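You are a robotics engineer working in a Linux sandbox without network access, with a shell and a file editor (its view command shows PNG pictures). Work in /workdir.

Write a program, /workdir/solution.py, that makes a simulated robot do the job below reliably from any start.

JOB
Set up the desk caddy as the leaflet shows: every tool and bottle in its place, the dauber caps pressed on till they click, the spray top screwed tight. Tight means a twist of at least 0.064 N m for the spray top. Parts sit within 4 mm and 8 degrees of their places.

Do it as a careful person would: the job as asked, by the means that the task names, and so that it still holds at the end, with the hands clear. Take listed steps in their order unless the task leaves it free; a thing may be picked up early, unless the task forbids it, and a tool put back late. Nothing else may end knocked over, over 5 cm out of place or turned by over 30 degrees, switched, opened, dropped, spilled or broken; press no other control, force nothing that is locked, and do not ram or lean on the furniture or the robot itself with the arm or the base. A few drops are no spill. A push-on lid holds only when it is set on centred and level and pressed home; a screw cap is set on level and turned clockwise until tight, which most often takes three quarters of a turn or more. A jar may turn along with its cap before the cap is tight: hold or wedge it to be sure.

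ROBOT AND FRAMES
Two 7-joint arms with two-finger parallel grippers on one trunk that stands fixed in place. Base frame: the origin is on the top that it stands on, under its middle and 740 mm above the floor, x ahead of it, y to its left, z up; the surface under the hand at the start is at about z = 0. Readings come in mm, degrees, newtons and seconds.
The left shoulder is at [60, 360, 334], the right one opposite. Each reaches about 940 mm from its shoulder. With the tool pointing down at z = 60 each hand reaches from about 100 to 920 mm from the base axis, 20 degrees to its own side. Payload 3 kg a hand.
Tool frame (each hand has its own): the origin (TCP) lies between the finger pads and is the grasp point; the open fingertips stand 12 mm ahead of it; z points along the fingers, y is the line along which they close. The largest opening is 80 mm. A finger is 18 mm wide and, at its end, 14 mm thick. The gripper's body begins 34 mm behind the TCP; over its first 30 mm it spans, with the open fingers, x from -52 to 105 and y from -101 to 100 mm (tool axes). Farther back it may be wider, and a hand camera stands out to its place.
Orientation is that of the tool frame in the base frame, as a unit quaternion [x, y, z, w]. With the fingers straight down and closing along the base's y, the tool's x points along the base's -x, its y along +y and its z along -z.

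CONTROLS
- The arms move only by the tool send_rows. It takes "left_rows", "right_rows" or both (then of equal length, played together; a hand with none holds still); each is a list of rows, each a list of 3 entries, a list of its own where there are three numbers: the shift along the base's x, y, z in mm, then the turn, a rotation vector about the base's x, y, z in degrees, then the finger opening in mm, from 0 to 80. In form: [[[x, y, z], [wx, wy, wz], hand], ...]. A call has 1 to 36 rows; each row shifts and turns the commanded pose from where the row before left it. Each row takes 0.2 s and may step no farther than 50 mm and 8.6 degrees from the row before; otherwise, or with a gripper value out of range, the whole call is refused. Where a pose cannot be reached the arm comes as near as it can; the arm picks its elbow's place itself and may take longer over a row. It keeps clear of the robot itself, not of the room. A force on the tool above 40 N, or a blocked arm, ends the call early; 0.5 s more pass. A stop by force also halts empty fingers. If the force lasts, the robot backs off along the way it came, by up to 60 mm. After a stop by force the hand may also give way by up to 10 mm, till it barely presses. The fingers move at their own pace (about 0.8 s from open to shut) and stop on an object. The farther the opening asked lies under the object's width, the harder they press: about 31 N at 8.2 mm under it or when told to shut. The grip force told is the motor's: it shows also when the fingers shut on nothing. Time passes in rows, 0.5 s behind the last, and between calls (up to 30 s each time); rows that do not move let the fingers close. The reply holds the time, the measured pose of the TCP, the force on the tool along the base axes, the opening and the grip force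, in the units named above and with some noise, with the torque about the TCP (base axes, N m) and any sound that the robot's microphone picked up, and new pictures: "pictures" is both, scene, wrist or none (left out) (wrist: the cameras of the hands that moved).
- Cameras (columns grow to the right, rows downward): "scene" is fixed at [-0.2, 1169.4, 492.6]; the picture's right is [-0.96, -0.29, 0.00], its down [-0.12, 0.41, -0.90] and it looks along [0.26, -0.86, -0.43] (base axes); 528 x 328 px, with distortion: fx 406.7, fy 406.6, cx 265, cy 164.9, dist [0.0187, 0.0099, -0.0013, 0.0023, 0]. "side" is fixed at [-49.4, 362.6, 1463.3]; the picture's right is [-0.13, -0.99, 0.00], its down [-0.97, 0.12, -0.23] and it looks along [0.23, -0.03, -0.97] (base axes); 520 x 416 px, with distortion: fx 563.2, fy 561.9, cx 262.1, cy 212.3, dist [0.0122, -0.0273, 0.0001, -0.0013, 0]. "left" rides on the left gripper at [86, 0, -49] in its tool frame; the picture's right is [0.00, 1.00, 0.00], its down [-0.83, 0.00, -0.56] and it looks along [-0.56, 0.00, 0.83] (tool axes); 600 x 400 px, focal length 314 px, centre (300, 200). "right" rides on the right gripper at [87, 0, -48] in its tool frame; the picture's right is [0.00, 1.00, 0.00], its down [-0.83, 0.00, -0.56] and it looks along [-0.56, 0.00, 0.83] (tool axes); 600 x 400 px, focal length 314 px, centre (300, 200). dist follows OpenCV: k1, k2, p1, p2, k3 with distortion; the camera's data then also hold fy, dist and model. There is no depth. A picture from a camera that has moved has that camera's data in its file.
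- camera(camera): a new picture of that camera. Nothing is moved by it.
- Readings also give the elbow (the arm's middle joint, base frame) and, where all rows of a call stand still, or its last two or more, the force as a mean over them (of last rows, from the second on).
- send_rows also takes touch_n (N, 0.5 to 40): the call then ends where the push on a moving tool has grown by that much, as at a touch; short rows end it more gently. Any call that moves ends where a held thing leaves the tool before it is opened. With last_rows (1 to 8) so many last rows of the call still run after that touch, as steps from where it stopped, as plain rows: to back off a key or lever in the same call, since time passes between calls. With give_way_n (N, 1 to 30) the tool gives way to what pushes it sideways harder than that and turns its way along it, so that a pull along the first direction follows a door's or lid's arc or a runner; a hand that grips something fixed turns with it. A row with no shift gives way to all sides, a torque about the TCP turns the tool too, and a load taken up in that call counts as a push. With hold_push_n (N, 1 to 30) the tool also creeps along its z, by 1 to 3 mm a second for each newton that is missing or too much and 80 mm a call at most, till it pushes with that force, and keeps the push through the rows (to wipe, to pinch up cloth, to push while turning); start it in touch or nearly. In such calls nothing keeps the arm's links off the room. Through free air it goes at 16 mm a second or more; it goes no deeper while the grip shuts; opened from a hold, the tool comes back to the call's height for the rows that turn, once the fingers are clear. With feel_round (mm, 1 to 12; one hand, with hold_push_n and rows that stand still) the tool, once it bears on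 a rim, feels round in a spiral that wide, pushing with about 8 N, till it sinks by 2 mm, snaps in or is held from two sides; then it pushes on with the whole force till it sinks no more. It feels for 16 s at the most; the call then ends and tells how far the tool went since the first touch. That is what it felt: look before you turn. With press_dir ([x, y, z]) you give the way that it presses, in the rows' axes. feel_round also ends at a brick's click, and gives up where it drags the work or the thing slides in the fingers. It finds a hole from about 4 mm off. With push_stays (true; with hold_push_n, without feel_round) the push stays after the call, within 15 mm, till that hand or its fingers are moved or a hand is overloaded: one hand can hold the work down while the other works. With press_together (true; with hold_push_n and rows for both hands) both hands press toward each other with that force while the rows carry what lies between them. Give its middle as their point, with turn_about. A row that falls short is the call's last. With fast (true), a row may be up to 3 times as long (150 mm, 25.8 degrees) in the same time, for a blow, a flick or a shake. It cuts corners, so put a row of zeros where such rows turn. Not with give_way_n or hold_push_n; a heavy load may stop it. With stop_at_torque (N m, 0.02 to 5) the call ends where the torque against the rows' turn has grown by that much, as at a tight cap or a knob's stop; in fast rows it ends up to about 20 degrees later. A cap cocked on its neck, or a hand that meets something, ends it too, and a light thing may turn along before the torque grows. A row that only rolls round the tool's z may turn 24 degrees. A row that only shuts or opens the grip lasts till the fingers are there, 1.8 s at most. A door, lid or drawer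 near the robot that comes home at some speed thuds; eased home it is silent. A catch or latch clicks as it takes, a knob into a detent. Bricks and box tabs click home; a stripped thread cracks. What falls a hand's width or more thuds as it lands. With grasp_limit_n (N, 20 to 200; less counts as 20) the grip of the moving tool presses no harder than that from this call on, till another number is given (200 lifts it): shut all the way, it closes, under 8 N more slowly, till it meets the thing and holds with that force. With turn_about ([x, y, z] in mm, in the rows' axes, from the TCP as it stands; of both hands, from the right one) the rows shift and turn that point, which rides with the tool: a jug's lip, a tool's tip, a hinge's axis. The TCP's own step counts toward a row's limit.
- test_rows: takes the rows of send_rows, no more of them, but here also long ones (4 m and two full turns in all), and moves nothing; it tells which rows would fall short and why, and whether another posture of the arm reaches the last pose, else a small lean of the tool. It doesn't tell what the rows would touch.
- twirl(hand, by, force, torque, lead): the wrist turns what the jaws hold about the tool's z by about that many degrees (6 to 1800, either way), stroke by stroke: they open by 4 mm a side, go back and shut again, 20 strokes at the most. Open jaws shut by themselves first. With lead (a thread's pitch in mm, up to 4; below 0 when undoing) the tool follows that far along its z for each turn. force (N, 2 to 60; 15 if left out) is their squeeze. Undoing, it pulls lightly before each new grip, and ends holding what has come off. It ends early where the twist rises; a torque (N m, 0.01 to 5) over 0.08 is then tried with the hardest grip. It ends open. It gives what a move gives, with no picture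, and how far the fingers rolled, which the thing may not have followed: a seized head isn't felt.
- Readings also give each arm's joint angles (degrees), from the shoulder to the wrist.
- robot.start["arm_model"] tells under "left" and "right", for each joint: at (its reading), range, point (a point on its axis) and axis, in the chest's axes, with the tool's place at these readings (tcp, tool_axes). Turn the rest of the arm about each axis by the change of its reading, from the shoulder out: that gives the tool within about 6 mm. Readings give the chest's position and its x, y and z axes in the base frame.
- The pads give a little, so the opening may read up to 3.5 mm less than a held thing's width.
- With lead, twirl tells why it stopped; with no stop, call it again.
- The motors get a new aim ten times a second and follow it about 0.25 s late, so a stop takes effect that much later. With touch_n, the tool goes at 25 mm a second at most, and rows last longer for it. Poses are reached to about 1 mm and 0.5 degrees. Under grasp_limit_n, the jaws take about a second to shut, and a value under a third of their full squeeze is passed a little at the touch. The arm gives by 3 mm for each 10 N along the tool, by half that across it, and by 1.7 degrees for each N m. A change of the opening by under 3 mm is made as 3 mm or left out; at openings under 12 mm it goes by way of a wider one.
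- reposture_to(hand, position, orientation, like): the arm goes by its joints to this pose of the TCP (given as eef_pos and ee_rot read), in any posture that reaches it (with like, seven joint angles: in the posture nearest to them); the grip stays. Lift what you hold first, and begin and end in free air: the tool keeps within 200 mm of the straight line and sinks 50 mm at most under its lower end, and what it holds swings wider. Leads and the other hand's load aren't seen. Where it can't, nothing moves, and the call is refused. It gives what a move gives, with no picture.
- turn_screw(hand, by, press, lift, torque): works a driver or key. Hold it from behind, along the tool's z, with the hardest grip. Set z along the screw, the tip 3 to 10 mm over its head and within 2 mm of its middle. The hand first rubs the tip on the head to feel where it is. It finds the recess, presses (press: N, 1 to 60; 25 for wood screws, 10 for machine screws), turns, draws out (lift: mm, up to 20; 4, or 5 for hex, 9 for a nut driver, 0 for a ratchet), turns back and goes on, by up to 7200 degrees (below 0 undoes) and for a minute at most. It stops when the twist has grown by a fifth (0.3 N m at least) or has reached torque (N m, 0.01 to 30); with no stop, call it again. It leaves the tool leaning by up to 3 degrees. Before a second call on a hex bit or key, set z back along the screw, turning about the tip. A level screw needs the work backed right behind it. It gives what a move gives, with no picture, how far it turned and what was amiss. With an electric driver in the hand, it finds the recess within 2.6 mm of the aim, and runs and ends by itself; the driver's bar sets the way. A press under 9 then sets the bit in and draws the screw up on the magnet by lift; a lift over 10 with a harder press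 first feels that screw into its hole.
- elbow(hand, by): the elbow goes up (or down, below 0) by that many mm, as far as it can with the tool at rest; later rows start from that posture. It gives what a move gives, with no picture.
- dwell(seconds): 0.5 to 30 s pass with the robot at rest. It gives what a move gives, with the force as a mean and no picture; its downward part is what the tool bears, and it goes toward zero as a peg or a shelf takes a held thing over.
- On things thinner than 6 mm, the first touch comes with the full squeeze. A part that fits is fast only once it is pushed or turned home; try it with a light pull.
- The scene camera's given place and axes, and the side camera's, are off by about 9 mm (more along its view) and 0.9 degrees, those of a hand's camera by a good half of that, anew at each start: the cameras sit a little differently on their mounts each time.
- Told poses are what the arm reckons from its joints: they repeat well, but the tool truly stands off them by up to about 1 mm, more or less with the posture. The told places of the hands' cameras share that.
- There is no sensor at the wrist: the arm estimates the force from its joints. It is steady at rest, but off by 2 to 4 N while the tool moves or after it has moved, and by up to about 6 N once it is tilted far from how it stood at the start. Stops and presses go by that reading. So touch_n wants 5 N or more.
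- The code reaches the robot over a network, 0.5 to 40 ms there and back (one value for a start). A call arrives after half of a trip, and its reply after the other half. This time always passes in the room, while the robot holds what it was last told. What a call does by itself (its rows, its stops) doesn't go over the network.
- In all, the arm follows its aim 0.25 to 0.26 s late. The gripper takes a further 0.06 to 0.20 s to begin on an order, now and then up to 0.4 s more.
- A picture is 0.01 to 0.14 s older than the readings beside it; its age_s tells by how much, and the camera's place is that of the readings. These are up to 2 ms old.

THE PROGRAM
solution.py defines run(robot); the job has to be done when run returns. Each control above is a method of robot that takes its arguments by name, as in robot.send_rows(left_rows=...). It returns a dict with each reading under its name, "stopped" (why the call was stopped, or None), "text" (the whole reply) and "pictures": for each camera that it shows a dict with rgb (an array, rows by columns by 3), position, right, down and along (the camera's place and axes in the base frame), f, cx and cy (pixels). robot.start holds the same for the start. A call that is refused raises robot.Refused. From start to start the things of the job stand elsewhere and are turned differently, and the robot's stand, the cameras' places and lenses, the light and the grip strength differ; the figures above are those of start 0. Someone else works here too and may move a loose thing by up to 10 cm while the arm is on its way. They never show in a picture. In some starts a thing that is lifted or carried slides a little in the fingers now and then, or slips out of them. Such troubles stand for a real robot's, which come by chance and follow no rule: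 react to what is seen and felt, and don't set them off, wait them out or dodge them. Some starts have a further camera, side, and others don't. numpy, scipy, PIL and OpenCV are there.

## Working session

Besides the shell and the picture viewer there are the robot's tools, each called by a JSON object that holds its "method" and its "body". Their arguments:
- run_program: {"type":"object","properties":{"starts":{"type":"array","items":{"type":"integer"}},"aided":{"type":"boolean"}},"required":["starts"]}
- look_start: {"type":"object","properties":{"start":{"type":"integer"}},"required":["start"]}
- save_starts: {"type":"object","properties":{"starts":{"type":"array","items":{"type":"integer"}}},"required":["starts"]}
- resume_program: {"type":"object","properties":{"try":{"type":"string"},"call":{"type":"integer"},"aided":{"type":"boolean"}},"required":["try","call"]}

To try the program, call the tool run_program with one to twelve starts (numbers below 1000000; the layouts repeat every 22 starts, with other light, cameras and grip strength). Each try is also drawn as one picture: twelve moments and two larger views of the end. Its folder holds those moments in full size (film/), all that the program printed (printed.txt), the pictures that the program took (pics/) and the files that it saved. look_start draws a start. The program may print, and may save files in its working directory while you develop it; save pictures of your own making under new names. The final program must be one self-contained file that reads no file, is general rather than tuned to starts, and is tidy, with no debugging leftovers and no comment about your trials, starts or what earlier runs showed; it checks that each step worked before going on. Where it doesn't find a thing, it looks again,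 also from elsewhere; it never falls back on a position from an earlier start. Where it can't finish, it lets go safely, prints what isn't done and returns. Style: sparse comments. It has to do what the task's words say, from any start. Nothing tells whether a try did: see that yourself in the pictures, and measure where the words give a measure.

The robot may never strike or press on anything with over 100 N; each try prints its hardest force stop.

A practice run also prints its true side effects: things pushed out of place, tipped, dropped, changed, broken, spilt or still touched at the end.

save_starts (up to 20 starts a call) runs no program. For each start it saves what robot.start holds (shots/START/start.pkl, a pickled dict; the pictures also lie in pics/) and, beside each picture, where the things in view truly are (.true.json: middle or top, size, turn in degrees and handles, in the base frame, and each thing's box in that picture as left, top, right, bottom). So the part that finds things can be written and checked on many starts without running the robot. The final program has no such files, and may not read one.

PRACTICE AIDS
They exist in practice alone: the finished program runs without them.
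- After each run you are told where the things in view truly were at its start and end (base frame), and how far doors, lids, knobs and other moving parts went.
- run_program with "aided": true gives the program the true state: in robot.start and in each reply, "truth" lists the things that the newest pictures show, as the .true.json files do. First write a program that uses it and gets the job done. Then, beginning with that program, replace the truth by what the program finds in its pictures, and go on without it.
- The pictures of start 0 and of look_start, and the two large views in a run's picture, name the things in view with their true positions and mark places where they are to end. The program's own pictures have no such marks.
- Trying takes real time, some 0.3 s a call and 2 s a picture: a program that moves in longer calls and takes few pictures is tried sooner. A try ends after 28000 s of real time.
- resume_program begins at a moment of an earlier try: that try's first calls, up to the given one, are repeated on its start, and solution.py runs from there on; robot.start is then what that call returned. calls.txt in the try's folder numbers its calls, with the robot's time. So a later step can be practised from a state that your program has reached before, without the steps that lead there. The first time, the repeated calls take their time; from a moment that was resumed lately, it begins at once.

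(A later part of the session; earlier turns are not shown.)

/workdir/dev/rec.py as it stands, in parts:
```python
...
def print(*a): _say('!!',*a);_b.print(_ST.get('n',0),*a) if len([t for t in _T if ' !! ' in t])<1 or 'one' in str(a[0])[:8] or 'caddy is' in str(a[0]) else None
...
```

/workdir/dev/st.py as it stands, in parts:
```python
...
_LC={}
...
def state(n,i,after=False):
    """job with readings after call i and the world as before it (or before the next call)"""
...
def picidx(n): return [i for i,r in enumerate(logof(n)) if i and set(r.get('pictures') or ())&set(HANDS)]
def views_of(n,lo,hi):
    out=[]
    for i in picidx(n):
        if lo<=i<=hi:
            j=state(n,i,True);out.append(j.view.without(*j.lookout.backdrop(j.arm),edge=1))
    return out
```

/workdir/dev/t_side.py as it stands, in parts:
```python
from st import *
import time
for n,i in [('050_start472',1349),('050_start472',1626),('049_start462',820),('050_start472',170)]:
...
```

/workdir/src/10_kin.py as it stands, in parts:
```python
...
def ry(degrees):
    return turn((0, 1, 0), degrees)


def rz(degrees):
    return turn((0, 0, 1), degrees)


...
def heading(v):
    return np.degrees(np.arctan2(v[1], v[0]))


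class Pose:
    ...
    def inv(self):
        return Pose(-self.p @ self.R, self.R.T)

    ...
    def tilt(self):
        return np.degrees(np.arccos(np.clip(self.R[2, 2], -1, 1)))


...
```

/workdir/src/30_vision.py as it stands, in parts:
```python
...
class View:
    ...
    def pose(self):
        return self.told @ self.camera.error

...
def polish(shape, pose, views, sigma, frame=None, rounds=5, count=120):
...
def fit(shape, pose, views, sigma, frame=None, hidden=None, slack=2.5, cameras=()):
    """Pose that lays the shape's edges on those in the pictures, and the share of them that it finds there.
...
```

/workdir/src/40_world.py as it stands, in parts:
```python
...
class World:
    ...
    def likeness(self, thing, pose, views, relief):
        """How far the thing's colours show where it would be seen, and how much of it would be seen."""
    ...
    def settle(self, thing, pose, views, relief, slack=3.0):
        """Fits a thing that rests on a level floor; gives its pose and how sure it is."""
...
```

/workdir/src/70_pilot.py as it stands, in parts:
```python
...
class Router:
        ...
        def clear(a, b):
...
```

View /workdir/view/a.png

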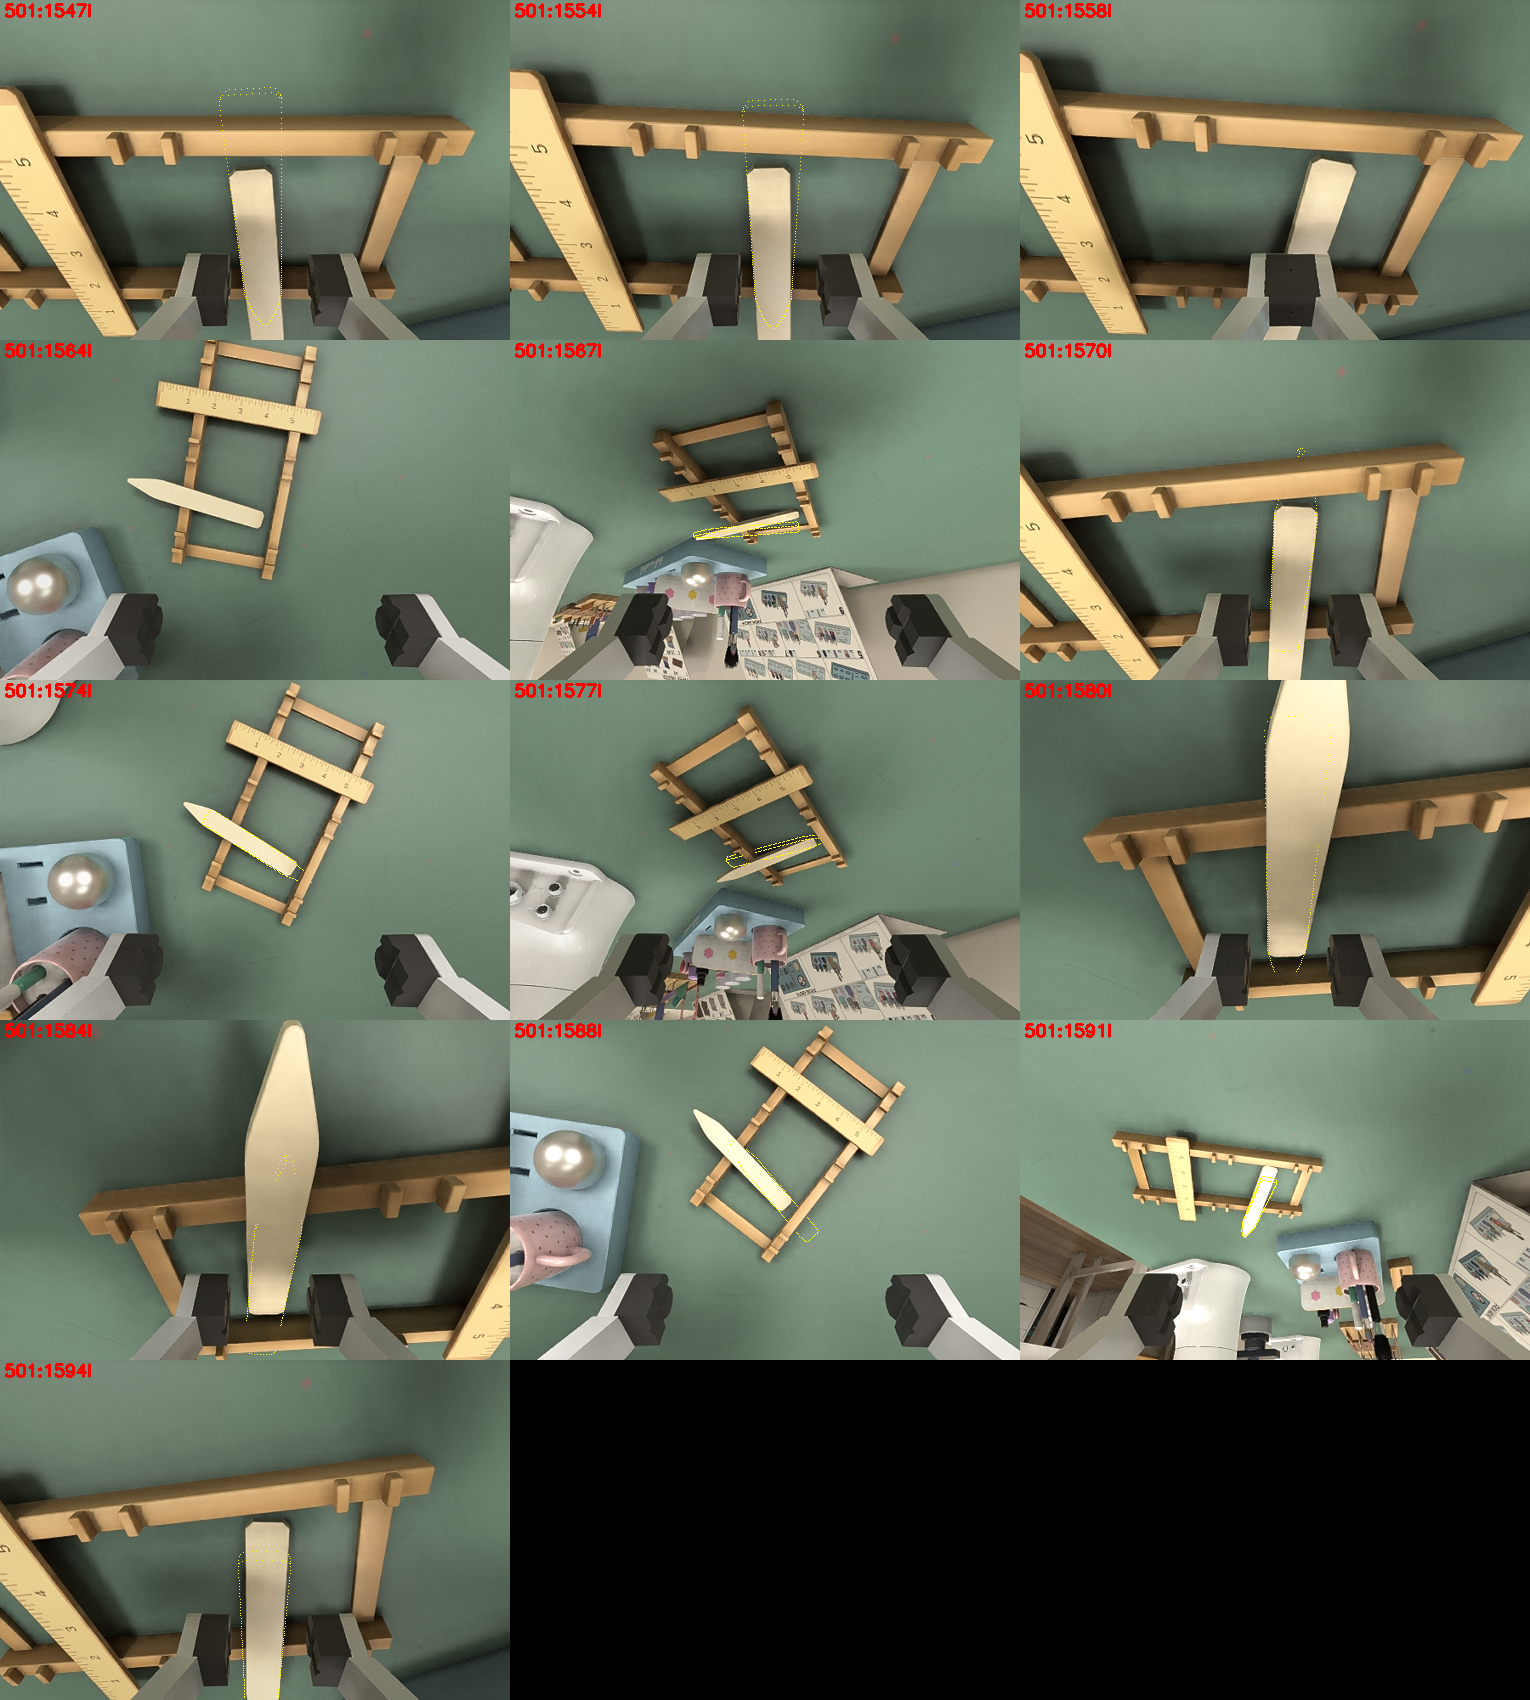

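```bash
cd /workdir && cat src/75_lookout.py
```

```text
# ---------------------------------------------------------------- looking

SURVEY = [(440, y) for y in (665, 475, 285, 95)] + [(200, y) for y in (95, 285, 475, 665)]


def around(point, by):
    return np.maximum(point[:2] - by, DESK[0]), np.minimum(point[:2] + by, DESK[1])


class Lookout:
    def __init__(self, pilot):
        self.pilot, self.planner = pilot, pilot.planner
        self.world, self.arms = self.planner.world, self.planner.arms
        self.hunches = []

    def backdrop(self, arm):
        """The robot's own parts, where this arm's camera might take them for something else."""
        screens = arm.link_screens()[:17] + self.planner.other(arm).link_screens()
        return screens + [part.corners.reshape(-1, 3) for part in SHAPES["mast"].parts]

    def survey(self, scatter=0):
        """Pictures of the whole desk from above, by one arm after the other."""
        views = []
        for arm in self.arms:
            for x, y in SURVEY + DICE.uniform(-scatter, scatter, (len(SURVEY), 2)):
                for yaw in (0, -35, 35, -70):
                    R = tool_axes(yaw * arm.side, 34 if x < 320 else 28 - scatter / 5)
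                    tool = Pose((x, y * arm.side, 420) - R @ EYE.p, R)
                    q, ok = (v[0] for v in arm.chain.postures(tool.p[None], R[None]))
                    ok &= arm.chain.slack(q) > 4
                    if ok.any() and arm.swing(tool, q[ok.argmax()]):
                        views.append(arm.look().without(*self.backdrop(arm), edge=1))
                        break
            arm.swing(arm.berth.tool, arm.berth.posture)
        return views

    def look_at(self, point, distances, taken=(), arms=None, alone=True):
        """A new view of a point, by the free hand that has it easiest."""
        options = []
        alone = alone and not any(arm.held for arm in self.arms)
        for arm in arms or self.planner.free_arms():
            stations = self.planner.viewpoints(arm, point, distances, taken, alone)
            if stations:
                options.append((stations[0].cost + 2 * arm.parked, arm, stations))
        if not options:
            raise NoWay("there is nowhere to look from")
        _, arm, stations = min(options, key=lambda option: option[0])
        self.pilot.travel(arm, stations, opening=80, alone=alone)
        return arm.look()

    def place_cameras(self, views):
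        for arm in self.arms:
            if own := [view for view in views if view.camera is arm.camera]:
                place_by_fingers(own[:8])

    def calibrate(self, views, *slacks):
        caddy, cameras = self.world["caddy"], [arm.camera for arm in self.arms]
        for slack in slacks:
            caddy.pose, _ = fit(caddy.shape, caddy.pose, views, (10, 10, 0, 0, 0, 5), slack=slack, cameras=cameras)
            self.place_cameras(views)

    def take_stock(self, scatter):
        """Finds the caddy, learns on it how the cameras sit, and finds all the rest."""
        world, caddy = self.world, self.world["caddy"]
        for arm in self.arms:
            out = (arm.pose.p - arm.chain.shoulder) * (1, 1, 0)
            with suppress(NoWay):
                arm.glide(arm.pose.shifted(min(0, 450 - norm(out)) * unit(out)).at_height(380))
        for arm in self.arms:
            arm.swing(arm.berth.tool, arm.berth.posture)
        for more in (0, 50):
            views = self.survey(min(scatter + more, 60))
            if self.find_caddy(views) and self.find_leaflet(views):
                break
        if caddy.pose is None:
            raise Setback("the caddy is nowhere to be seen")
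        world.map_clutter(views)
        for arm in self.arms[::-1]:
            close = []
            for _ in range(2):
                with suppress(NoWay):
                    close.append(self.look_at(caddy.pose(UP * 30), (240, 460), close, [arm]))
            views += close
            self.calibrate(views, 3, 1.5)
        self.find_all(views)

    def find_caddy(self, views):
        world, caddy = self.world, self.world["caddy"]
        self.place_cameras(views)
        caddy.pose, sure = world.find(caddy, views)
        if sure > LIKELY:
            self.calibrate(views, 10, 6)
            either_way = [world.settle(caddy, caddy.pose @ flat_pose(0, 0, 0, yaw), views, BARE, 14)[0] for yaw in (0, 180)]
            caddy.pose, sure = max((world.settle(caddy, pose, views, BARE) for pose in either_way), key=lambda found: found[1])
            self.calibrate(views, 6, 3, 2)
        caddy.pose = caddy.pose if sure > 0.25 else None
        return sure > 0.25

    def find_leaflet(self, views):
        leaflet, y = self.world["leaflet"], self.world["caddy"].pose.p[1]
        pose, sure = self.world.find(leaflet, views, ((400, y - 300), (800, y + 300)))
        if sure > SURE:
            fits = [fit(leaflet.shape, pose @ Pose((aside, 0, 0)), views, (8, 8, 0.3, 0.1, 0.1, 2), slack=10)
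                    for aside in range(-80, 81, 8)]
            leaflet.pose = max(fits, key=lambda fitted: fitted[1])[0]
            self.world.wall = leaflet.pose(leaflet.shape.corners)[:, 0].max()
        return sure > SURE

    def find_all(self, views):
        world = self.world
        for name in (*STANDS, "cup", *WELLS, *CAPS, "spray top"):
            thing = world[name]
            if thing.pose is None:
                pose, sure = world.find(thing, views, shape=LOADED.get(name))
                thing.pose = pose if sure > SURE else None
                for rider, place in STANDS.get(name, {}).items() if thing.pose else ():
                    pose, sure = world.settle(world[rider], thing.pose @ place, views, world.relief(clutter=False), 2)
                    if sure > LIKELY:
                        world[rider].pose, world[rider].host = pose, thing
        world.map_clutter(views)
        for thing in world.things.values():
            if thing.pose is not None:
                world.explain_clutter(thing)

    def sight(self, thing, views, enough=CERTAIN):
        """Tells whether the views show the thing about where it should be, and notes exactly where."""
        relief = self.world.relief(thing, clutter=False)
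        pose, sure = self.world.settle(thing, thing.pose, views, relief)
        if not sure:
            # With no clear edge in sight, the colours have to tell.
            like, seen = self.world.likeness(thing, thing.pose, views, relief)
            pose, sure = thing.pose, 0.6 * like * (seen > 0.1)
        if sure > enough:
            self.world.move(thing, pose)
            thing.doubted = False
            if thing.kind == "cup" and thing.seated and abs(twist(pose.R @ self.world.seat(thing).R.T)) > 6:
                thing.host = None
        return sure > enough

    def audit(self, view):
        """Notes what the view should show and doesn't."""
        world = self.world
        for thing in world.things.values():
            loose = thing.host is None and thing.pose is not None and all(arm.held is not thing for arm in self.arms)
            if loose and thing.name != "leaflet" and norm(thing.centre - view.pose.p) < 450:
                like, seen = world.likeness(thing, thing.pose, [view], world.relief(thing, clutter=False))
                thing.doubted |= bool(seen > 0.2 and like < LIKELY)

    def spot(self, thing, views, area):
        """Looks for a thing in the views: where it was, on its stand, or standing or lying anywhere in the area."""
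        world = self.world
        if thing.pose is not None:
            if self.sight(thing, views, 2 * LIKELY if thing.seated else CERTAIN):
                return True
            stand = thing.host if thing.host and thing.host.name in STANDS else None
            if stand and self.spot(stand, views, area) and self.sight(thing, views, LIKELY):
                return True
        best, sure, self.hunches = None, SURE, []
        for socket in world.sockets(thing) if thing.pose is None else ():
            pose, surer = world.settle(thing, socket, views, world.relief(clutter=False), 5)
            if surer > max(sure, CERTAIN):
                best, sure = pose, 1.1 * surer
        for floor, tilt in product((0, 30, 20, 14, FLOOR) if thing.name in SEATS else (0,), thing.shape.rests):
            shape = LOADED.get(thing.name) if thing.pose is None else None
            pose, surer = world.find(thing, views, area, [thing.shape.resting(tilt, floor)], shape)
            if surer > sure:
                best, sure = pose, 1.1 * surer
            elif surer > 0.2 and floor == 0:
                self.hunches.append(pose(thing.shape.centre))
        if thing.pose is not None and self.sight(thing, views, LIKELY if best is None else sure - 0.12):
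            return True
        if best is not None:
            world.place(thing, best)
            if thing.kind in ("cap", "spray top") and best.p[2] > 60:
                thing.host = world[SEATS[thing.name].host]
        return best is not None

    def search_near(self, thing, near):
        """Looks for a thing round a place from several sides; tells whether it is there."""
        views = []
        for reach in (150, 200, 300):
            with suppress(NoWay):
                views.append(self.look_at(near * (1, 1, 0), (120 + reach, 300 + reach), views))
            if len(views) > 1 and self.spot(thing, views, around(near, reach + thing.shape.reach)):
                for other in self.world.things.values():
                    if other.doubted:
                        self.sight(other, views)
                return True
        return False

    def seek(self, thing):
        """Looks for a thing where it was last or should be, then all over the desk, then closely at what is like it."""
        world = self.world
        for name, load in STANDS.items():
            if thing.name in load and thing.pose is None and thing.last_place is None:
                if world[name].pose is None:
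                    self.seek(world[name])
                thing.pose, thing.host = world[name].pose @ load[thing.name], world[name]
        near = thing.last_place if thing.pose is None else thing.centre
        if near is not None and self.search_near(thing, near):
            return
        for arm in self.arms:
            self.pilot.park(arm)
        if not self.spot(thing, self.survey(50), DESK) and not any(self.search_near(thing, at) for at in self.hunches):
            world.lose(thing, near)
            raise Impasse(f"the {thing.name} is nowhere to be seen")

    def check_hold(self, arm, views, over_seat=False):
        """Measures how the thing sits in the fingers. The hand's own camera mostly just suspects that it has slid."""
        thing, (hold, level), own = arm.held, arm.taken, views[0].camera is arm.camera
        frame, relief = arm.pose @ level, self.world.relief(thing, *self.world.riders(thing), clutter=False)
        long = thing.kind in TOOLS
        if own and long and not over_seat:
            return

        def fitted(pose, sigma):
            pose, support = fit(thing.shape, pose, views, sigma, frame, relief.hides, 2.0 if own else 3.0)
            return pose, support * self.world.likeness(thing, pose, views, relief)[0]

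        sigma = (2, 1.5, 2, 0.7, 1.5, 0.7) if not own else (0.4, 0.2, 0.6, 0.3 + 0.4 * long, 0.4 + long, 0.3)
        pose, sure = fitted(arm.pose @ hold, sigma)
        slid, _ = polish(thing.shape, pose, views, (10, 0.5, 10, 0.5, 8, 0.5), frame, rounds=7, count=200)
        slid, surer = fitted(slid, (3, 0.2 if own else 1.5, 3, 0.3, 3, 0.3))
        far = norm(slid(thing.shape.corners) - pose(thing.shape.corners)).max() > 4
        arm.slid = arm.pose.inv() @ slid if far and surer > sure + (0.12 if own else 0.04) else None
        if arm.slid and (not own or long or arm.balks > 1):
            pose, sure, arm.taken, arm.slid = slid, surer, (arm.slid, level), None
        if sure < 0.1 and arm.width < 2:
            raise Dropped(arm)
        if thing.kind == "ruler" and thing.last_place is not None:
            turn = pose.inv() @ by_ticks(pose, views, relief, in_hand=True)
            pose, arm.taken = pose @ turn, (arm.taken[0] @ turn, level)
        arm.hold, thing.pose = arm.pose.inv() @ pose, pose

    def caddy_in(self, views, held):
        """The caddy's pose as these views have it, with their cameras' errors."""
        caddy = self.world["caddy"]
        hidden = self.world.relief(held, caddy, clutter=False).hides
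        views = [view.without(held.pose(held.shape.points[::5])) for view in views]
        return fit(caddy.shape, caddy.pose, views, (2, 2, 1, 0.3, 0.3, 1), hidden=hidden, slack=2.0)[0]

    def witness(self, arm):
        """Views by the other hand of what this one holds over its seat, brought in line with each other."""
        views, other = [], self.planner.other(arm)
        other.trail.clear()
        for _ in range(3):
            with suppress(NoWay):
                if len(views) < 2:
                    view = self.look_at(arm.held.pose.p, (220, 520), views, [other], alone=False)
                    views.append(view.without(*arm.screens(), edge=3))
        with suppress(NoWay):
            other.retrace()
        for view in views[1:]:
            view.told = self.caddy_in(views[:1], arm.held) @ self.caddy_in([view], arm.held).inv() @ view.told
        return views

    def sight_seat(self, thing, seat, views):
        """Where the held thing would sit in this seat, as the views show it, or None if they don't."""
        world, caddy = self.world, self.world["caddy"]
        host, views = world[seat.host], [view.without(thing.pose(thing.shape.points[::5])) for view in views]
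        if host.name in STANDS:
            return host.pose @ seat.place if self.sight(host, views, LIKELY) else None
        if not self.sight(caddy, views, LIKELY):
            return None
        pose = self.caddy_in(views, thing)
        if host is not caddy:
            relief, sigma = world.relief(thing, host, clutter=False), (1, 1, 0.1, 0.05, 0.05, 3 * host.shape.order)
            pose = fit(host.shape, pose @ caddy.pose.inv() @ host.pose, views, sigma, hidden=relief.hides, slack=2)[0]
            like, seen = world.likeness(host, pose, views, relief)
            if seen > 0.05 and like < LIKELY:
                return None
        pose = pose @ seat.place
        return flat_pose(*pose.p, twist(pose.R))

    def inspect(self):
        """Looks the caddy over, and doubts what doesn't show in its seat."""
        world, views = self.world, []
        for _ in range(3):
            with suppress(NoWay):
                views.append(self.look_at(world["caddy"].pose(UP * 40), (280, 420), views))
        for thing in world.things.values():
            if thing.seated:
                like, seen = world.likeness(thing, thing.pose, views, world.relief(thing, clutter=False))
                thing.doubted = bool(seen > 0.1 and like < 2 * LIKELY)
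```

```bash
cd /workdir
sed -n '104,275p' src/40_world.py
```

```text
class World:
    def __init__(self, shoulders):
        self.things = {name: Thing(name) for name in ("caddy", "leaflet", *STANDS, *SEATS)}
        self.wall = 630.0
        self.robot, self.keep_out = np.zeros((2, *GRID_SIZE), np.float32)
        stamp(self.robot, SHAPES["mast"].points)
        for shoulder in shoulders:
            stamp(self.robot, SHAPES["pedestal"].points + shoulder * (1, 1, 0))
            stamp(self.keep_out, SHAPES["keep-out"].points + shoulder * (1, 1, 0))
        self.clutter = np.full(GRID_SIZE, 280, np.float32)
        self.bulk = np.zeros(GRID_SIZE, bool)

    def __getitem__(self, name):
        return self.things[name]

    def riders(self, host):
        direct = [thing for thing in self.things.values() if thing.host is host]
        return direct + [rider for thing in direct for rider in self.riders(thing)]

    def move(self, thing, pose):
        """Gives a thing a new pose; whatever stands in it goes along."""
        for rider in self.riders(thing):
            rider.pose = pose @ thing.pose.inv() @ rider.pose
        thing.pose = pose

    def place(self, thing, pose):
        """Notes a thing that has turned up somewhere new."""
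        if thing.name in SEATS or thing.pose is None:
            self.lose(thing, pose.p)
        else:
            self.move(thing, pose)
        if thing.kind == "cap" and pose.R[:, 2] @ thing.last_axis < -0.5:
            pose = pose @ CAP_OVER
        thing.pose, thing.doubted, thing.fast, thing.twists = pose, False, False, []
        self.explain_clutter(thing)

    def lose(self, thing, near):
        for lost in (*self.riders(thing), thing):
            lost.last_axis = lost.last_axis if lost.pose is None else lost.pose.R[:, 2]
            lost.pose, lost.host, lost.last_place, lost.doubted = None, None, near, False

    def seat(self, thing, seat=None):
        """Where a thing sits in its own or another seat, once the host is in place too."""
        seat = seat or SEATS[thing.name]
        host = self[seat.host]
        return (self.seat(host) if host.name in SEATS and not host.seated else host.pose) @ seat.place

    def sockets(self, thing):
        """The poses that a thing has if it has fallen back onto its stand or into its seat."""
        poses = [stand.pose @ STANDS[stand.name][thing.name] for stand in self.known(STANDS, thing)
                 if thing.name in STANDS[stand.name]]
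        host = thing.name in SEATS and self[SEATS[thing.name].host]
        return poses + ([self.seat(thing)] if host and (host.seated or host.name == "caddy") else [])

    def relief(self, *without, clutter=True, as_seated=()):
        heights = self.robot.copy()
        if clutter:
            heights = np.max([heights, self.keep_out, self.clutter], 0)
            heights[int((self.wall - GRID_LOW[0]) / CELL):] = 2000
        for thing in self.things.values():
            if thing in as_seated:
                stamp(heights, self.seat(thing)(thing.shape.points))
            elif thing.pose is not None and thing not in without:
                stamp(heights, thing.pose(thing.shape.points))
        return Relief(heights)

    def known(self, names, without):
        return [self[name] for name in names if self[name].pose is not None and self[name] is not without]

    def relief_of(self, names, without):
        heights = np.zeros(GRID_SIZE, np.float32)
        for thing in self.known(names, without):
            stamp(heights, thing.pose(thing.shape.points))
        return Relief(heights)

    def lookalikes(self, thing):
        """Clouds of points round all that is known and may be mistaken for this thing."""
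        clouds = [other.pose(other.shape.corners[::2]) for other in self.known(SEATS, thing)
                  if not other.doubted and other not in self.riders(thing)]
        for stand in self.known(STANDS, thing):
            clouds += [stand.pose(part.corners.reshape(-1, 3)) for part in stand.shape.parts]
        for leaflet in self.known(["leaflet"], thing):
            corners = leaflet.pose(leaflet.shape.corners)
            feet = corners * (1, 1, 0)
            clouds.append(np.vstack([corners, feet, feet + (25, 0, 0)]))
        return clouds

    def map_clutter(self, views):
        """Outlines, from the bare desk that shows around it, all that is neither desk nor a known thing."""
        step, levels = CELL * COARSE, np.arange(0, 290, 20.0)
        size = GRID_SIZE // COARSE
        floor = np.dstack([*np.meshgrid(*(GRID_LOW[k] + step * (np.arange(size[k]) + 0.5) for k in (0, 1)), indexing="ij"),
                           np.zeros(size)])
        voxels = floor[:, :, None] + levels[:, None] * UP
        free = np.zeros(voxels.shape[:3], bool)
        for view in views:
            bare = cv2.erode((LIKENESS[view.code, 0] > 0.5).astype(np.uint8), np.ones((3, 3), np.uint8))
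            uv, depth = view.project(voxels)
            free |= (view.sample(bare, uv) > 0) & (depth > 0)
        known = self.relief(clutter=False).height(floor, 16) > 0
        strange = cv2.morphologyEx((~free[..., 0] & ~known).astype(np.uint8), cv2.MORPH_OPEN, np.ones((2, 2), np.uint8),
                                   anchor=(0, 0))
        strange[floor[..., 0] < DESK[0][0]] = 0
        heights = strange * np.minimum(np.cumprod(~free, 2).sum(2) * 20 + 10, 280)
        bulk = cv2.morphologyEx(strange, cv2.MORPH_OPEN, np.ones((9, 9), np.uint8))
        self.clutter, bulk = (np.kron(v, np.ones((COARSE, COARSE))).astype(np.float32) for v in (heights, bulk))
        self.clutter, self.bulk = widen(self.clutter, 6), widen(bulk, 8) > 0

    def explain_clutter(self, thing):
        """Takes a thing that has been found out of the clutter."""
        footprint = np.zeros(GRID_SIZE, np.float32)
        footprint[cells(thing.pose(thing.shape.points))] = 1
        self.clutter[(widen(footprint, 60) > 0) & ~self.bulk] = 0

    def likeness(self, thing, pose, views, relief):
        """How far the thing's colours show where it would be seen, and how much of it would be seen."""
        P, N, C = thing.shape.skin
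        total = weight = 0.0
        for view in views:
            eye = view.pose.p
            ray = unit(pose.inv()(eye) - P)
            uv, depth = view.project(pose(P))
            code, facing = view.codes(uv), (ray * N).sum(1)
            colours = as_seen(C, facing, N @ pose.R[2], ray @ pose.R[2])
            k = np.flatnonzero((facing > 0.2) & (code != BLIND) & (depth > 10))
            path = P[k, None] + ray[k, None] * np.geomspace(2, 2 * thing.shape.reach, 10)[:, None]
            k = k[~thing.shape.holds(path).any(1) & ~relief.hides(pose(P[k]), eye)]
            total, weight = total + LENIENT[code[k], colours[k]].sum(), weight + len(k)
        return total / max(weight, 1), weight / len(P)

    def settle(self, thing, pose, views, relief, slack=3.0):
        """Fits a thing that rests on a level floor; gives its pose and how sure it is."""
        turning = thing.shape.order > 0 or 20 < pose.tilt() < 160
        if thing.kind == "cup" and pose.tilt() < 20:
            pose = by_handle(fit(thing.shape, pose, views, (slack, slack, 0, 0, 0, 0), slack=slack)[0], views, relief)
        sigma = (slack, slack, 0.3, 0.1, 0.1, 60 * slack / thing.shape.reach * turning)
        fitted, support = fit(thing.shape, pose, views, sigma, hidden=relief.hides, slack=slack)
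        R = rz(twist(fitted.R @ pose.R.T)) @ pose.R
        level = Pose(fitted(thing.shape.centre) - R @ thing.shape.centre, R).at_height(pose.p[2])
        if thing.kind == "ruler" and thing.last_place is not None:
            level = by_ticks(level, views, relief)
        return level, support * self.likeness(thing, fitted, views, relief)[0]

    def find(self, thing, views, area=DESK, rests=None, shape=None):
        """The likeliest place of a thing that nothing else is known to take up, and how sure it is."""
        shape, lookalikes = shape or thing.shape, self.lookalikes(thing)
        masked = [view.without(*lookalikes, edge=1) for view in views]
        relief = self.relief(thing, *self.riders(thing), clutter=False)
        bearers = self.relief_of(("caddy", *STANDS, *STANDS["rack"]), thing)
        rests = rests or [shape.resting(shape.rests[0])]
        floor = max(rest(shape.corners)[:, 2].min() for rest in rests)
        girth = 0 if floor > 2 else max(0, int(shape.size.min() / 2) - 8)
        best, tried = (None, 0.0), []

        def allowed(points):
            borne = (relief.height(points, girth) < floor + 4) & (bearers.height(points, 20) > floor - 4)
            untried = np.all([norm((points - place)[:, :2]) > 30 for place in tried], 0)
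            return borne & untried & ~(self.bulk[cells(points)] & (shape.reach < 150))

        for _ in range(3 if area is DESK and floor < 2 else 1):
            for score, pose in search(shape, masked, *area, rests, allowed) if best[1] < SURE else ():
                skin = pose(shape.skin[0])
                tried.append(pose(shape.centre))
                if np.mean(skin[:, 2] < relief.height(skin) - 3) < 0.3 and score > 0.15:
                    model = copy.copy(thing)
                    model.shape = shape
                    pose, sure = self.settle(model, pose, masked, relief, max(4.0, shape.reach / 12))
                    if np.sqrt(sure * score) > best[1]:
                        best = pose, np.sqrt(sure * score)
        return best
```

```bash
cd /workdir && sed -n '/^def outline/,$p' src/30_vision.py | sed -n '/^def fit/,$p'; sed -n '/^class Shape/,/^def [a-z]/p' src/20_shapes.py | head -60; grep -n '"creaser"\|"ruler"\|"detail brush"\|"mop brush"\|"glue pen"\|"rack"\|^FLOOR\|SURE' src/20_shapes.py src/40_world.py | head -20 | cut -c1-200
```

```text
def fit(shape, pose, views, sigma, frame=None, hidden=None, slack=2.5, cameras=()):
    """Pose that lays the shape's edges on those in the pictures, and the share of them that it finds there.

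    sigma: how far it may be off, along and about the axes of frame; slack: the first error allowed for, in mm.
    The way that the given cameras are turned on their mounts is fitted along with it."""
    frame = frame or Pose(pose(shape.centre))
    local, errors = frame.inv() @ pose, [camera.error for camera in cameras]
    prior = 1 / np.maximum(np.r_[sigma, (0.02, 0.02, 0.02, 0.5, 0.5, 0.5) * len(cameras)], 1e-4) ** 2
    x, support = np.zeros(len(prior)), 0.0
    for level in np.geomspace(slack, 0.4, 3 + int(slack > 1.6) + int(slack > 5)):
        A, b, w, reaches = [], [], [], []
        for view in views:
            P, normal, inner, outer = outline(shape, pose, view, hidden)
            if len(P) < 6:
                continue
            uv, depth = view.project(P)
            reach = max(2.0, level * view.f / np.median(depth) + 1)
            offset, clarity = find_edges(view, uv, normal, inner, outer, reach)
            g = image_pull(view, uv, depth, normal)
            pull = g @ view.pose.R.T @ frame.R
            rows = [pull, np.radians(np.cross((P - frame.p) @ frame.R - x[:3], pull))]
            for camera in cameras:
                rows += [v * (camera is view.camera) for v in (-g, -np.radians(np.cross(view.pose.inv()(P), g)))]
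            A.append(np.hstack(rows))
            b.append(offset)
            w.append(clarity)
            reaches.append(np.full(len(P), reach))
        if not A:
            break
        A, b, w, reaches = (np.concatenate(v) for v in (A, b, w, reaches))
        step = np.zeros(len(x))
        for share in (0.8, 0.5, 0.35, 0.3, 0.3):
            heed = 0.6 * w / (1 + ((b - A @ step) / (share * reaches)) ** 2) ** 2
            step = np.linalg.solve(A.T @ (heed[:, None] * A) + np.diag(prior), A.T @ (heed * b) - prior * x)
        x += step
        pose = frame.nudged(x) @ local
        for k, camera in enumerate(cameras):
            camera.error = errors[k].nudged(x[6 + 6 * k:])
        support = np.mean((abs(b - A @ step) < 1.2) & (w > 0.08))
    return pose, support
class Shape:
    """A thing's form and colours. rests: the tilts about its x at which it can stand or lie."""

    def __init__(self, *parts, rests=(0,), order=0, grain=None, yaws=(0, 360)):
        rng = np.random.default_rng(0)
        self.parts, self.rests, self.order, self.yaws = parts, rests, order, yaws
        self.corners = np.vstack([part.corners.reshape(-1, 3) for part in parts])
        self.size = np.ptp(self.corners, axis=0)
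        self.grain = grain or float(np.clip(np.sort(self.size)[1] / 5, 3, 14))
        self.height = self.corners[:, 2].max()
        self.centre = UP * self.height / 2
        self.reach = norm(self.corners - self.centre).max()
        P, N, C, area = (np.concatenate(v) for v in zip(*(part.faces(1.6) for part in parts)))
        bare = ~self.holds(P + 0.3 * N) & self.holds(P - 0.3 * N, 0.2)
        self.points = P[bare]
        k = rng.choice(len(P), 400, p=area * bare / (area * bare).sum())
        self.skin = P[k], N[k], C[k]
        self.colour = np.bincount(C[k], 1.05 + N[k, 2]).argmax()
        step = np.clip(self.reach / 40, 1.5, 5)
        edges = [np.concatenate(v) for v in zip(*(part.edges(step, rng) for part in parts))]
        P, _, n1, n2, c1, c2, bulging = edges
        out = unit(n1 + n2)
        bare = ~self.holds(P + 0.6 * out) & self.holds(P - 0.6 * out, 0.3)
        self.edges = [v[bare & ~np.isin(c1, RAGGED) & ~np.isin(c2, RAGGED)] for v in edges]
        halo = P + out * np.clip(self.reach / 15, 3, 8)
        share = bare * bulging * ~self.holds(halo, 2) * (0.3 + norm(n1 - n2))
        k = rng.choice(len(P), 400, p=share / share.sum())
        self.halo = halo[k], n1[k], n2[k], c1[k]

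    def holds(self, points, margin=0.0):
        solid = np.any([part.holds(points, margin) for part in self.parts if not part.hollow], 0)
        return solid & ~np.any([part.holds(points, -margin) for part in self.parts if part.hollow], 0)

    def resting(self, tilt, floor=0.0):
        """Its pose at that tilt on a level floor, with its centre over the origin."""
        R = rx(tilt)
        return Pose((*-(R @ self.centre)[:2], floor - (self.corners @ R[2]).min()), R)


def dauber_shape(body):
src/20_shapes.py:188:FLOOR = 6.0
src/20_shapes.py:192:SLOTS = {"divider": (-20, 0, 1.7, 55.4), "ruler": (-52, -60, 11.4, 1.8), "creaser": (-52, -24, 9.3, 2.8)}
src/20_shapes.py:193:CUP_HOLES = {"glue pen": (7.55, -13.05, 6.4), "detail brush": (-15.05, 0, 5.6), "mop brush": (7.55, 13.05, 7.1)}
src/20_shapes.py:207:    "rack": Shape(*(block(108, 5, 0, 14, "wood", y=y) for y in (-45, 45)),
src/20_shapes.py:233:    "glue pen": Shape(Part([(3, 0, "mint"), (5.6, 3, "mint"), (5.6, 86, "white"), (5.6, 120, "white"),
src/20_shapes.py:235:    "detail brush": Shape(Part([(3, 0, "denim"), (4.8, 3, "denim"), (4.6, 110, "chrome"), (3.5, 130, "hair"),
src/20_shapes.py:237:    "mop brush": Shape(Part([(4, 0, "black"), (6, 3, "black"), (6, 112.7, "chrome"), (6.5, 130, "hair"), (11.5, 150, "hair"),
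src/20_shapes.py:239:    "ruler": Shape(Part([(9, 0, "cream"), (11, 2, "cream"), (11, 148, "cream"), (9, 150, "cream")], 1.5),
src/20_shapes.py:241:    "creaser": Shape(Part([(7, 0, "ivory"), (9, 2, "ivory"), (9, 100, "ivory"), (6, 116, "ivory"), (1, 130, "ivory")], 2.5),
src/20_shapes.py:247:    "rack": {name: Pose((x, -65, z), rx(-90)) for name, x, z in (
src/20_shapes.py:248:        ("mop brush", 91, 20), ("ruler", 46, 15.5), ("glue pen", 1, 19.6), ("creaser", -42, 16.5),
src/20_shapes.py:249:        ("detail brush", -87, 18.8))},
src/20_shapes.py:275:    **in_caddy("creaser", "ruler"),
src/40_world.py:6:CERTAIN, SURE, LIKELY = 0.45, 0.38, 0.15
src/40_world.py:67:    middle, wave = Pose(SHAPES["ruler"].centre), np.hanning(72) * np.exp(2j * np.pi * np.arange(72) / 12) / 18
src/40_world.py:245:        if thing.kind == "ruler" and thing.last_place is not None:
src/40_world.py:254:        bearers = self.relief_of(("caddy", *STANDS, *STANDS["rack"]), thing)
src/40_world.py:266:            for score, pose in search(shape, masked, *area, rests, allowed) if best[1] < SURE else ():
```

```bash
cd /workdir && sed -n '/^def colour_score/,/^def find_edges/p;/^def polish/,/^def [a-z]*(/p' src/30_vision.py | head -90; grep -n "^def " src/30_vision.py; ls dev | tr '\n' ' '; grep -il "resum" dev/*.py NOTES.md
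```

```text
def polish(shape, pose, views, sigma, frame=None, rounds=5, count=120):
    frame = frame or Pose(pose(shape.centre))
    best, sigma = np.zeros(6), np.asarray(sigma, float)
    for level in 0.62 ** np.arange(rounds):
        x = best + level * sigma * DICE.normal(size=(count, 6)) * (np.arange(count) > 0)[:, None]
        score = match(shape, *shake(pose, frame, x), views)
        score -= 0.004 * ((x / np.maximum(sigma, 1e-6)) ** 2).sum(1)
        best = x[np.argsort(-score)[:3 if level > 0.3 else 8]].mean(0)
    p, R = shake(pose, frame, best[None])
    return Pose(p[0], R[0]), match(shape, p, R, views, 400)[0]


def search(shape, views, low, high, rests, allowed, keep=4):
13:def tints(rgb):
18:def colour_table(leeway):
109:def match(shape, p, R, views, count=160):
140:def shake(pose, frame, x):
146:def polish(shape, pose, views, sigma, frame=None, rounds=5, count=120):
158:def search(shape, views, low, high, rests, allowed, keep=4):
198:def outline(shape, pose, view, hidden=None):
230:def find_edges(view, uv, normal, inner, outer, reach):
254:def image_pull(view, uv, depth, normal):
259:def place_by_fingers(views):
288:def fit(shape, pose, views, sigma, frame=None, hidden=None, slack=2.5, cameras=()):
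acc_a.pkl base0.py build.py cal0.py cal2.pkl calls.py cl.py domeset.py drops.py ed.py ev.py exp1.py exp10.py exp11.py exp12.py exp2.py exp3.py exp4.py exp5.py exp6.py exp7.py exp8.py exp9.py exp_meas.py exp_screw.py exp_survey.py fake.py fitcol.py fitcol2.py fitcol3.py geo.py good049 good050 hl.py hooks.py ins.py ins2.py kin0.py lg.py mkfound.py mosaic.py ortho.py pickerr.py post.pkl pv.py rec.py rep.pkl sb.py scr.py slides.py st.py survey_acc.pkl sv.py swings.pkl swings2.pkl t_427.py t_block.py t_blue.py t_blue2.py t_body.py t_body2.py t_cal.py t_cal2.py t_co.py t_cr.py t_cup.py t_cup2.py t_cup3.py t_dome.py t_dome2.py t_dome3.py t_dome4.py t_dome5.py t_dome6.py t_dome7.py t_f.py t_f2.py t_f3.py t_f4.py t_f5.py t_fing.py t_flat.py t_keep.py t_l14.py t_l14b.py t_lane.py t_lane2.py t_meet.py t_meet2.py t_mouth.py t_near.py t_nw.py t_nw2.py t_one.py t_own.py t_own2.py t_pb.py t_pinch.py t_pinch2.py t_plan.py t_plan2.py t_probe.py t_probe2.py t_r10.py t_rack.py t_ref.py t_ref2.py t_refu.py t_refu2.py t_refu3.py t_refu4.py t_refu5.py t_refu6.py t_refu7.py t_rel.py t_rep.py t_rep2.py t_rep3.py t_route.py t_rul.py t_rul2.py t_rul3.py t_sc.py t_search.py t_seeds.py t_shape.py t_shove.py t_side.py t_side2.py t_smoke.py t_sp.py t_stock.py t_stock2.py t_stuck.py t_tests.py t_tw.py t_why.py t_world.py tab.py top.py tr.py tune.py tune_caddy.py v.py 
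```

```bash
cd /workdir/dev && sed -n '/def nudged/,+4p' ../src/10_kin.py; sed -n 140,144p ../src/30_vision.py; cat > t_slant.py <<'E'
from st import *
import time
def propped(W,thing,pose,views,relief):
    shape,found=thing.shape,[]
    frame=Pose(pose(shape.centre),rz(heading(pose.R[:,2])))
    for yaw,pitch in product((0,180),(-12,0,12)):
        start=frame@Pose(R=ry(pitch)@rz(yaw))@frame.inv()@pose
        loose,_=polish(shape,start,views,(14,5,7,0,6,3),frame,rounds=6,count=150)
        f2=Pose(loose(shape.centre),rz(heading(loose.R[:,2])))
        fitted,support=fit(shape,loose,views,(4,3,3,0.1,3,2),f2,relief.hides,3.0)
        found.append((fitted,support*W.likeness(thing,fitted,views,relief)[0]))
    return found
def d(t,p): return 'c%s hd%.0f tilt%.1f low%.1f'%(p(t.shape.centre).round(1),heading(p.R[:,2]),p.tilt(),p(t.shape.corners)[:,2].min())
cases=[('051_start498',768,774,'detail brush'),('051_start501',1561,1567,'creaser'),('051_start501',1571,1577,'creaser'),('051_start501',1585,1591,'creaser'),('051_start484',801,815,'creaser'),('051_start494',1147,1163,'creaser'),
 ('051_start494',1212,1226,'ruler'),('051_start516',1045,1060,'ruler'),('049_start470',820,836,'ruler'),('050_start481',973,990,'creaser')]
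if __name__=='__main__':
  for n,lo,hi,name in cases:
    V=views_of(n,lo,hi)[:2];j=state(n,[i for i in picidx(n) if lo<=i<=hi][1],True);W=j.world;t=W[name];pose=t.pose
    if pose is None: print(n,'none');continue
    relief=W.relief(t,clutter=False);t0=time.time()
    lv,s=W.settle(t,pose,V,relief);print(n,name,len(V),'level %.2f'%s,d(t,lv))
    F=propped(W,t,pose,V,relief)
    for half in (F[:3],F[3:]):
        p,s=max(half,key=lambda f:f[1]);print('     %.2f'%s,d(t,p),np.round([f[1] for f in half],2).tolist(),'%.1fs'%(time.time()-t0))
    _LC.clear()
E
sed -i 's/^import time/import time; from st import _LC/' t_slant.py; OMP_NUM_THREADS=1 python t_slant.py
```

```text
    def nudged(self, x):
        """Shifted by x[:3] and turned by x[3:], both in its own axes."""
        return self @ Pose(x[:3], rotmat(x[3:6]))

    def towards(self, other, share):
def shake(pose, frame, x):
    """Copies of a pose, each shifted and turned by a row of x in the axes of frame."""
    turns = frame.R @ rotmat(x[:, 3:]) @ frame.R.T
    return frame.p + x[:, :3] @ frame.R.T + turns @ (pose.p - frame.p), turns @ pose.R

051_start498 detail brush 2 level 0.40 c[387.6 623.    4.8] hd81 tilt90.0 low0.0
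     0.67 c[387.8 625.8  11.5] hd81 tilt100.5 low-2.7 [0.36, 0.67, 0.66] 0.4s
     0.69 c[382.7 593.8  17.6] hd-99 tilt79.3 low-0.0 [0.37, 0.69, 0.69] 0.4s
051_start501 creaser 2 level 0.45 c[247.4 592.   22.5] hd-126 tilt90.0 low20.0
     0.91 c[249.7 592.9  14.8] hd-128 tilt78.7 low-0.4 [0.91, 0.91, 0.37] 0.4s
     0.76 c[257.3 602.7  12.4] hd52 tilt101.1 low-2.6 [0.76, 0.75, 0.42] 0.4s
051_start501 creaser 2 level 0.39 c[260.3 605.6   2.5] hd53 tilt90.0 low0.0
     0.70 c[257.  602.6  12.7] hd52 tilt101.2 low-2.3 [0.68, 0.7, 0.7] 0.5s
     0.87 c[249.6 593.1  15.1] hd-128 tilt78.7 low-0.1 [0.54, 0.87, 0.87] 0.5s
051_start501 creaser 2 level 0.56 c[247.9 590.8  22.5] hd-127 tilt90.0 low20.0
     0.86 c[249. 592.  18.] hd-128 tilt82.0 low6.5 [0.86, 0.86, 0.83] 0.4s
     0.74 c[259.7 605.9  15. ] hd52 tilt100.8 low0.5 [0.74, 0.6, 0.5] 0.4s
051_start484 creaser 2 level 0.62 c[ 433.2 -213.5    2.5] hd-95 tilt90.0 low0.0
     0.62 c[ 433.2 -214.     1.8] hd-95 tilt90.3 low-1.0 [0.61, 0.62, 0.61] 0.5s
     0.47 c[ 434.5 -198.1    0.8] hd84 tilt85.4 low-7.0 [0.46, 0.47, 0.47] 0.5s
051_start494 creaser 2 level 0.80 c[135.8 321.7   2.5] hd-104 tilt90.0 low0.0
     0.82 c[135.8 320.8   3.3] hd-104 tilt92.0 low-1.4 [0.77, 0.8, 0.82] 0.4s
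     0.56 c[139.2 338.3   0.6] hd77 tilt89.8 low-2.1 [0.54, 0.56, 0.54] 0.4s
051_start494 ruler 2 level 0.77 c[476.3 680.8   1.5] hd90 tilt90.0 low0.0
     0.78 c[476.2 680.9   2.4] hd90 tilt90.0 low0.8 [0.78, 0.78, 0.78] 0.4s
     0.77 c[476.2 680.9   2.4] hd-90 tilt90.0 low0.8 [0.77, 0.77, 0.77] 0.4s
051_start516 ruler 2 level 0.80 c[478.3 679.3   1.5] hd90 tilt90.0 low0.0
     0.79 c[478.3 679.3   1.3] hd90 tilt90.0 low-0.2 [0.79, 0.79, 0.79] 0.5s
     0.79 c[478.3 679.3   1.3] hd-90 tilt90.0 low-0.2 [0.79, 0.79, 0.79] 0.5s
049_start470 ruler 2 level 0.35 c[198.6 159.5  15.5] hd-77 tilt90.0 low14.0
     0.72 c[199.5 156.1  14. ] hd-76 tilt99.6 low-0.0 [0.72, 0.72, 0.72] 0.4s
     0.70 c[199.5 156.1  14. ] hd104 tilt80.3 low-0.1 [0.7, 0.7, 0.7] 0.4s
050_start481 creaser 2 level 0.77 c[439.5  45.5   2.5] hd-103 tilt90.0 low0.0
     0.79 c[439.6  45.8   3. ] hd-103 tilt89.7 low0.1 [0.79, 0.78, 0.78] 0.4s
     0.54 c[443.6  62.9   3.1] hd77 tilt89.4 low-0.1 [0.52, 0.53, 0.54] 0.4s
```

```bash
cd /workdir/dev && sed -n 109,137p ../src/30_vision.py; sed -i "s/print('     %.2f'%s,d(t,p),/print('     %.2f m%.2f l%.2f'%(s,match(t.shape,p.p[None],p.R[None],V,400)[0],W.likeness(t,p,V,relief)[0]),d(t,p),/" t_slant.py; OMP_NUM_THREADS=1 python t_slant.py | cut -c1-80 | head -18
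```

```text
def match(shape, p, R, views, count=160):
    """How well poses fit the pictures: the right colours within the outline, and not around it."""
    P, N, C = (v[:count] for v in shape.skin)
    H, n1, n2, tint = (v[:count] for v in shape.halo)
    total, weight = np.zeros(len(p)), np.zeros(len(p))
    for view in views:
        camera = view.pose
        uv, depth = view.project(p + R @ shape.centre)
        slack = shape.reach * view.f / np.maximum(depth, 1)
        k = np.flatnonzero((depth > 10) & (abs(uv - view.middle) < view.middle + slack[:, None]).all(1))
        axes = (R[k].transpose(0, 2, 1) @ camera.R).astype(np.float32)
        origin = ((p[k] - camera.p) @ camera.R).astype(np.float32)[:, None]
        eye = np.einsum("nji,nj->ni", R[k], camera.p - p[k])
        far = norm(eye - shape.centre)[:, None]

        def share(points, heed, *colours):
            code = view.codes(view.flatten(points.astype(np.float32) @ axes + origin)[0])
            shown, like = heed * (code != BLIND), np.max([LIKENESS[code, c] for c in colours], 0)
            return (like * shown).sum(1) / (shown.sum(1) + 1e-6), shown.sum(1) / (heed.sum(1) + 1e-6)

        facing = np.maximum(eye @ N.T - (N * P).sum(1), 0) / far
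        glossy = DOWNCAST[shape.colour] != shape.colour
        inside, shown = share(P, facing, as_seen(C, facing, R[k, 2] @ N.T, (camera.p - p[k])[:, 2:] / far) if glossy else C)
        limb = (eye @ n1.T - (n1 * H).sum(1) + 3) * (eye @ n2.T - (n2 * H).sum(1) + 3) < 0.06 * far ** 2
        around, _ = share(H, limb, tint, shape.colour)
        heed = shown ** 2 * (300 / np.maximum(far[:, 0], 150))
        total[k] += heed * (inside - 0.7 * around)
        weight[k] += heed
    return total / (weight + 0.1)
051_start498 detail brush 2 level 0.40 c[387.6 623.    4.8] hd81 tilt90.0 low0.0
     0.67 m0.60 l0.75 c[387.8 625.8  11.5] hd81 tilt100.5 low-2.7 [0.36, 0.67, 0
     0.69 m0.70 l0.76 c[382.7 593.8  17.6] hd-99 tilt79.3 low-0.0 [0.37, 0.69, 0
051_start501 creaser 2 level 0.45 c[247.4 592.   22.5] hd-126 tilt90.0 low20.0
     0.91 m0.81 l0.91 c[249.7 592.9  14.8] hd-128 tilt78.7 low-0.4 [0.91, 0.91, 
     0.76 m0.76 l0.89 c[257.3 602.7  12.4] hd52 tilt101.1 low-2.6 [0.76, 0.75, 0
051_start501 creaser 2 level 0.39 c[260.3 605.6   2.5] hd53 tilt90.0 low0.0
     0.70 m0.76 l0.87 c[257.  602.6  12.7] hd52 tilt101.2 low-2.3 [0.68, 0.7, 0.
     0.87 m0.82 l0.88 c[249.6 593.1  15.1] hd-128 tilt78.7 low-0.1 [0.54, 0.87, 
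051_start501 creaser 2 level 0.56 c[247.9 590.8  22.5] hd-127 tilt90.0 low20.0
     0.86 m0.81 l0.90 c[249. 592.  18.] hd-128 tilt82.0 low6.5 [0.86, 0.86, 0.83
     0.74 m0.74 l0.88 c[259.7 605.9  15. ] hd52 tilt100.8 low0.5 [0.74, 0.6, 0.5
051_start484 creaser 2 level 0.62 c[ 433.2 -213.5    2.5] hd-95 tilt90.0 low0.0
     0.62 m0.71 l0.77 c[ 433.2 -214.     1.8] hd-95 tilt90.3 low-1.0 [0.61, 0.62
     0.47 m0.65 l0.73 c[ 434.5 -198.1    0.8] hd84 tilt85.4 low-7.0 [0.46, 0.47,
051_start494 creaser 2 level 0.80 c[135.8 321.7   2.5] hd-104 tilt90.0 low0.0
     0.82 m0.80 l0.96 c[135.8 320.8   3.3] hd-104 tilt92.0 low-1.4 [0.77, 0.8, 0
     0.56 m0.69 l0.87 c[139.2 338.3   0.6] hd77 tilt89.8 low-2.1 [0.54, 0.56, 0.
```

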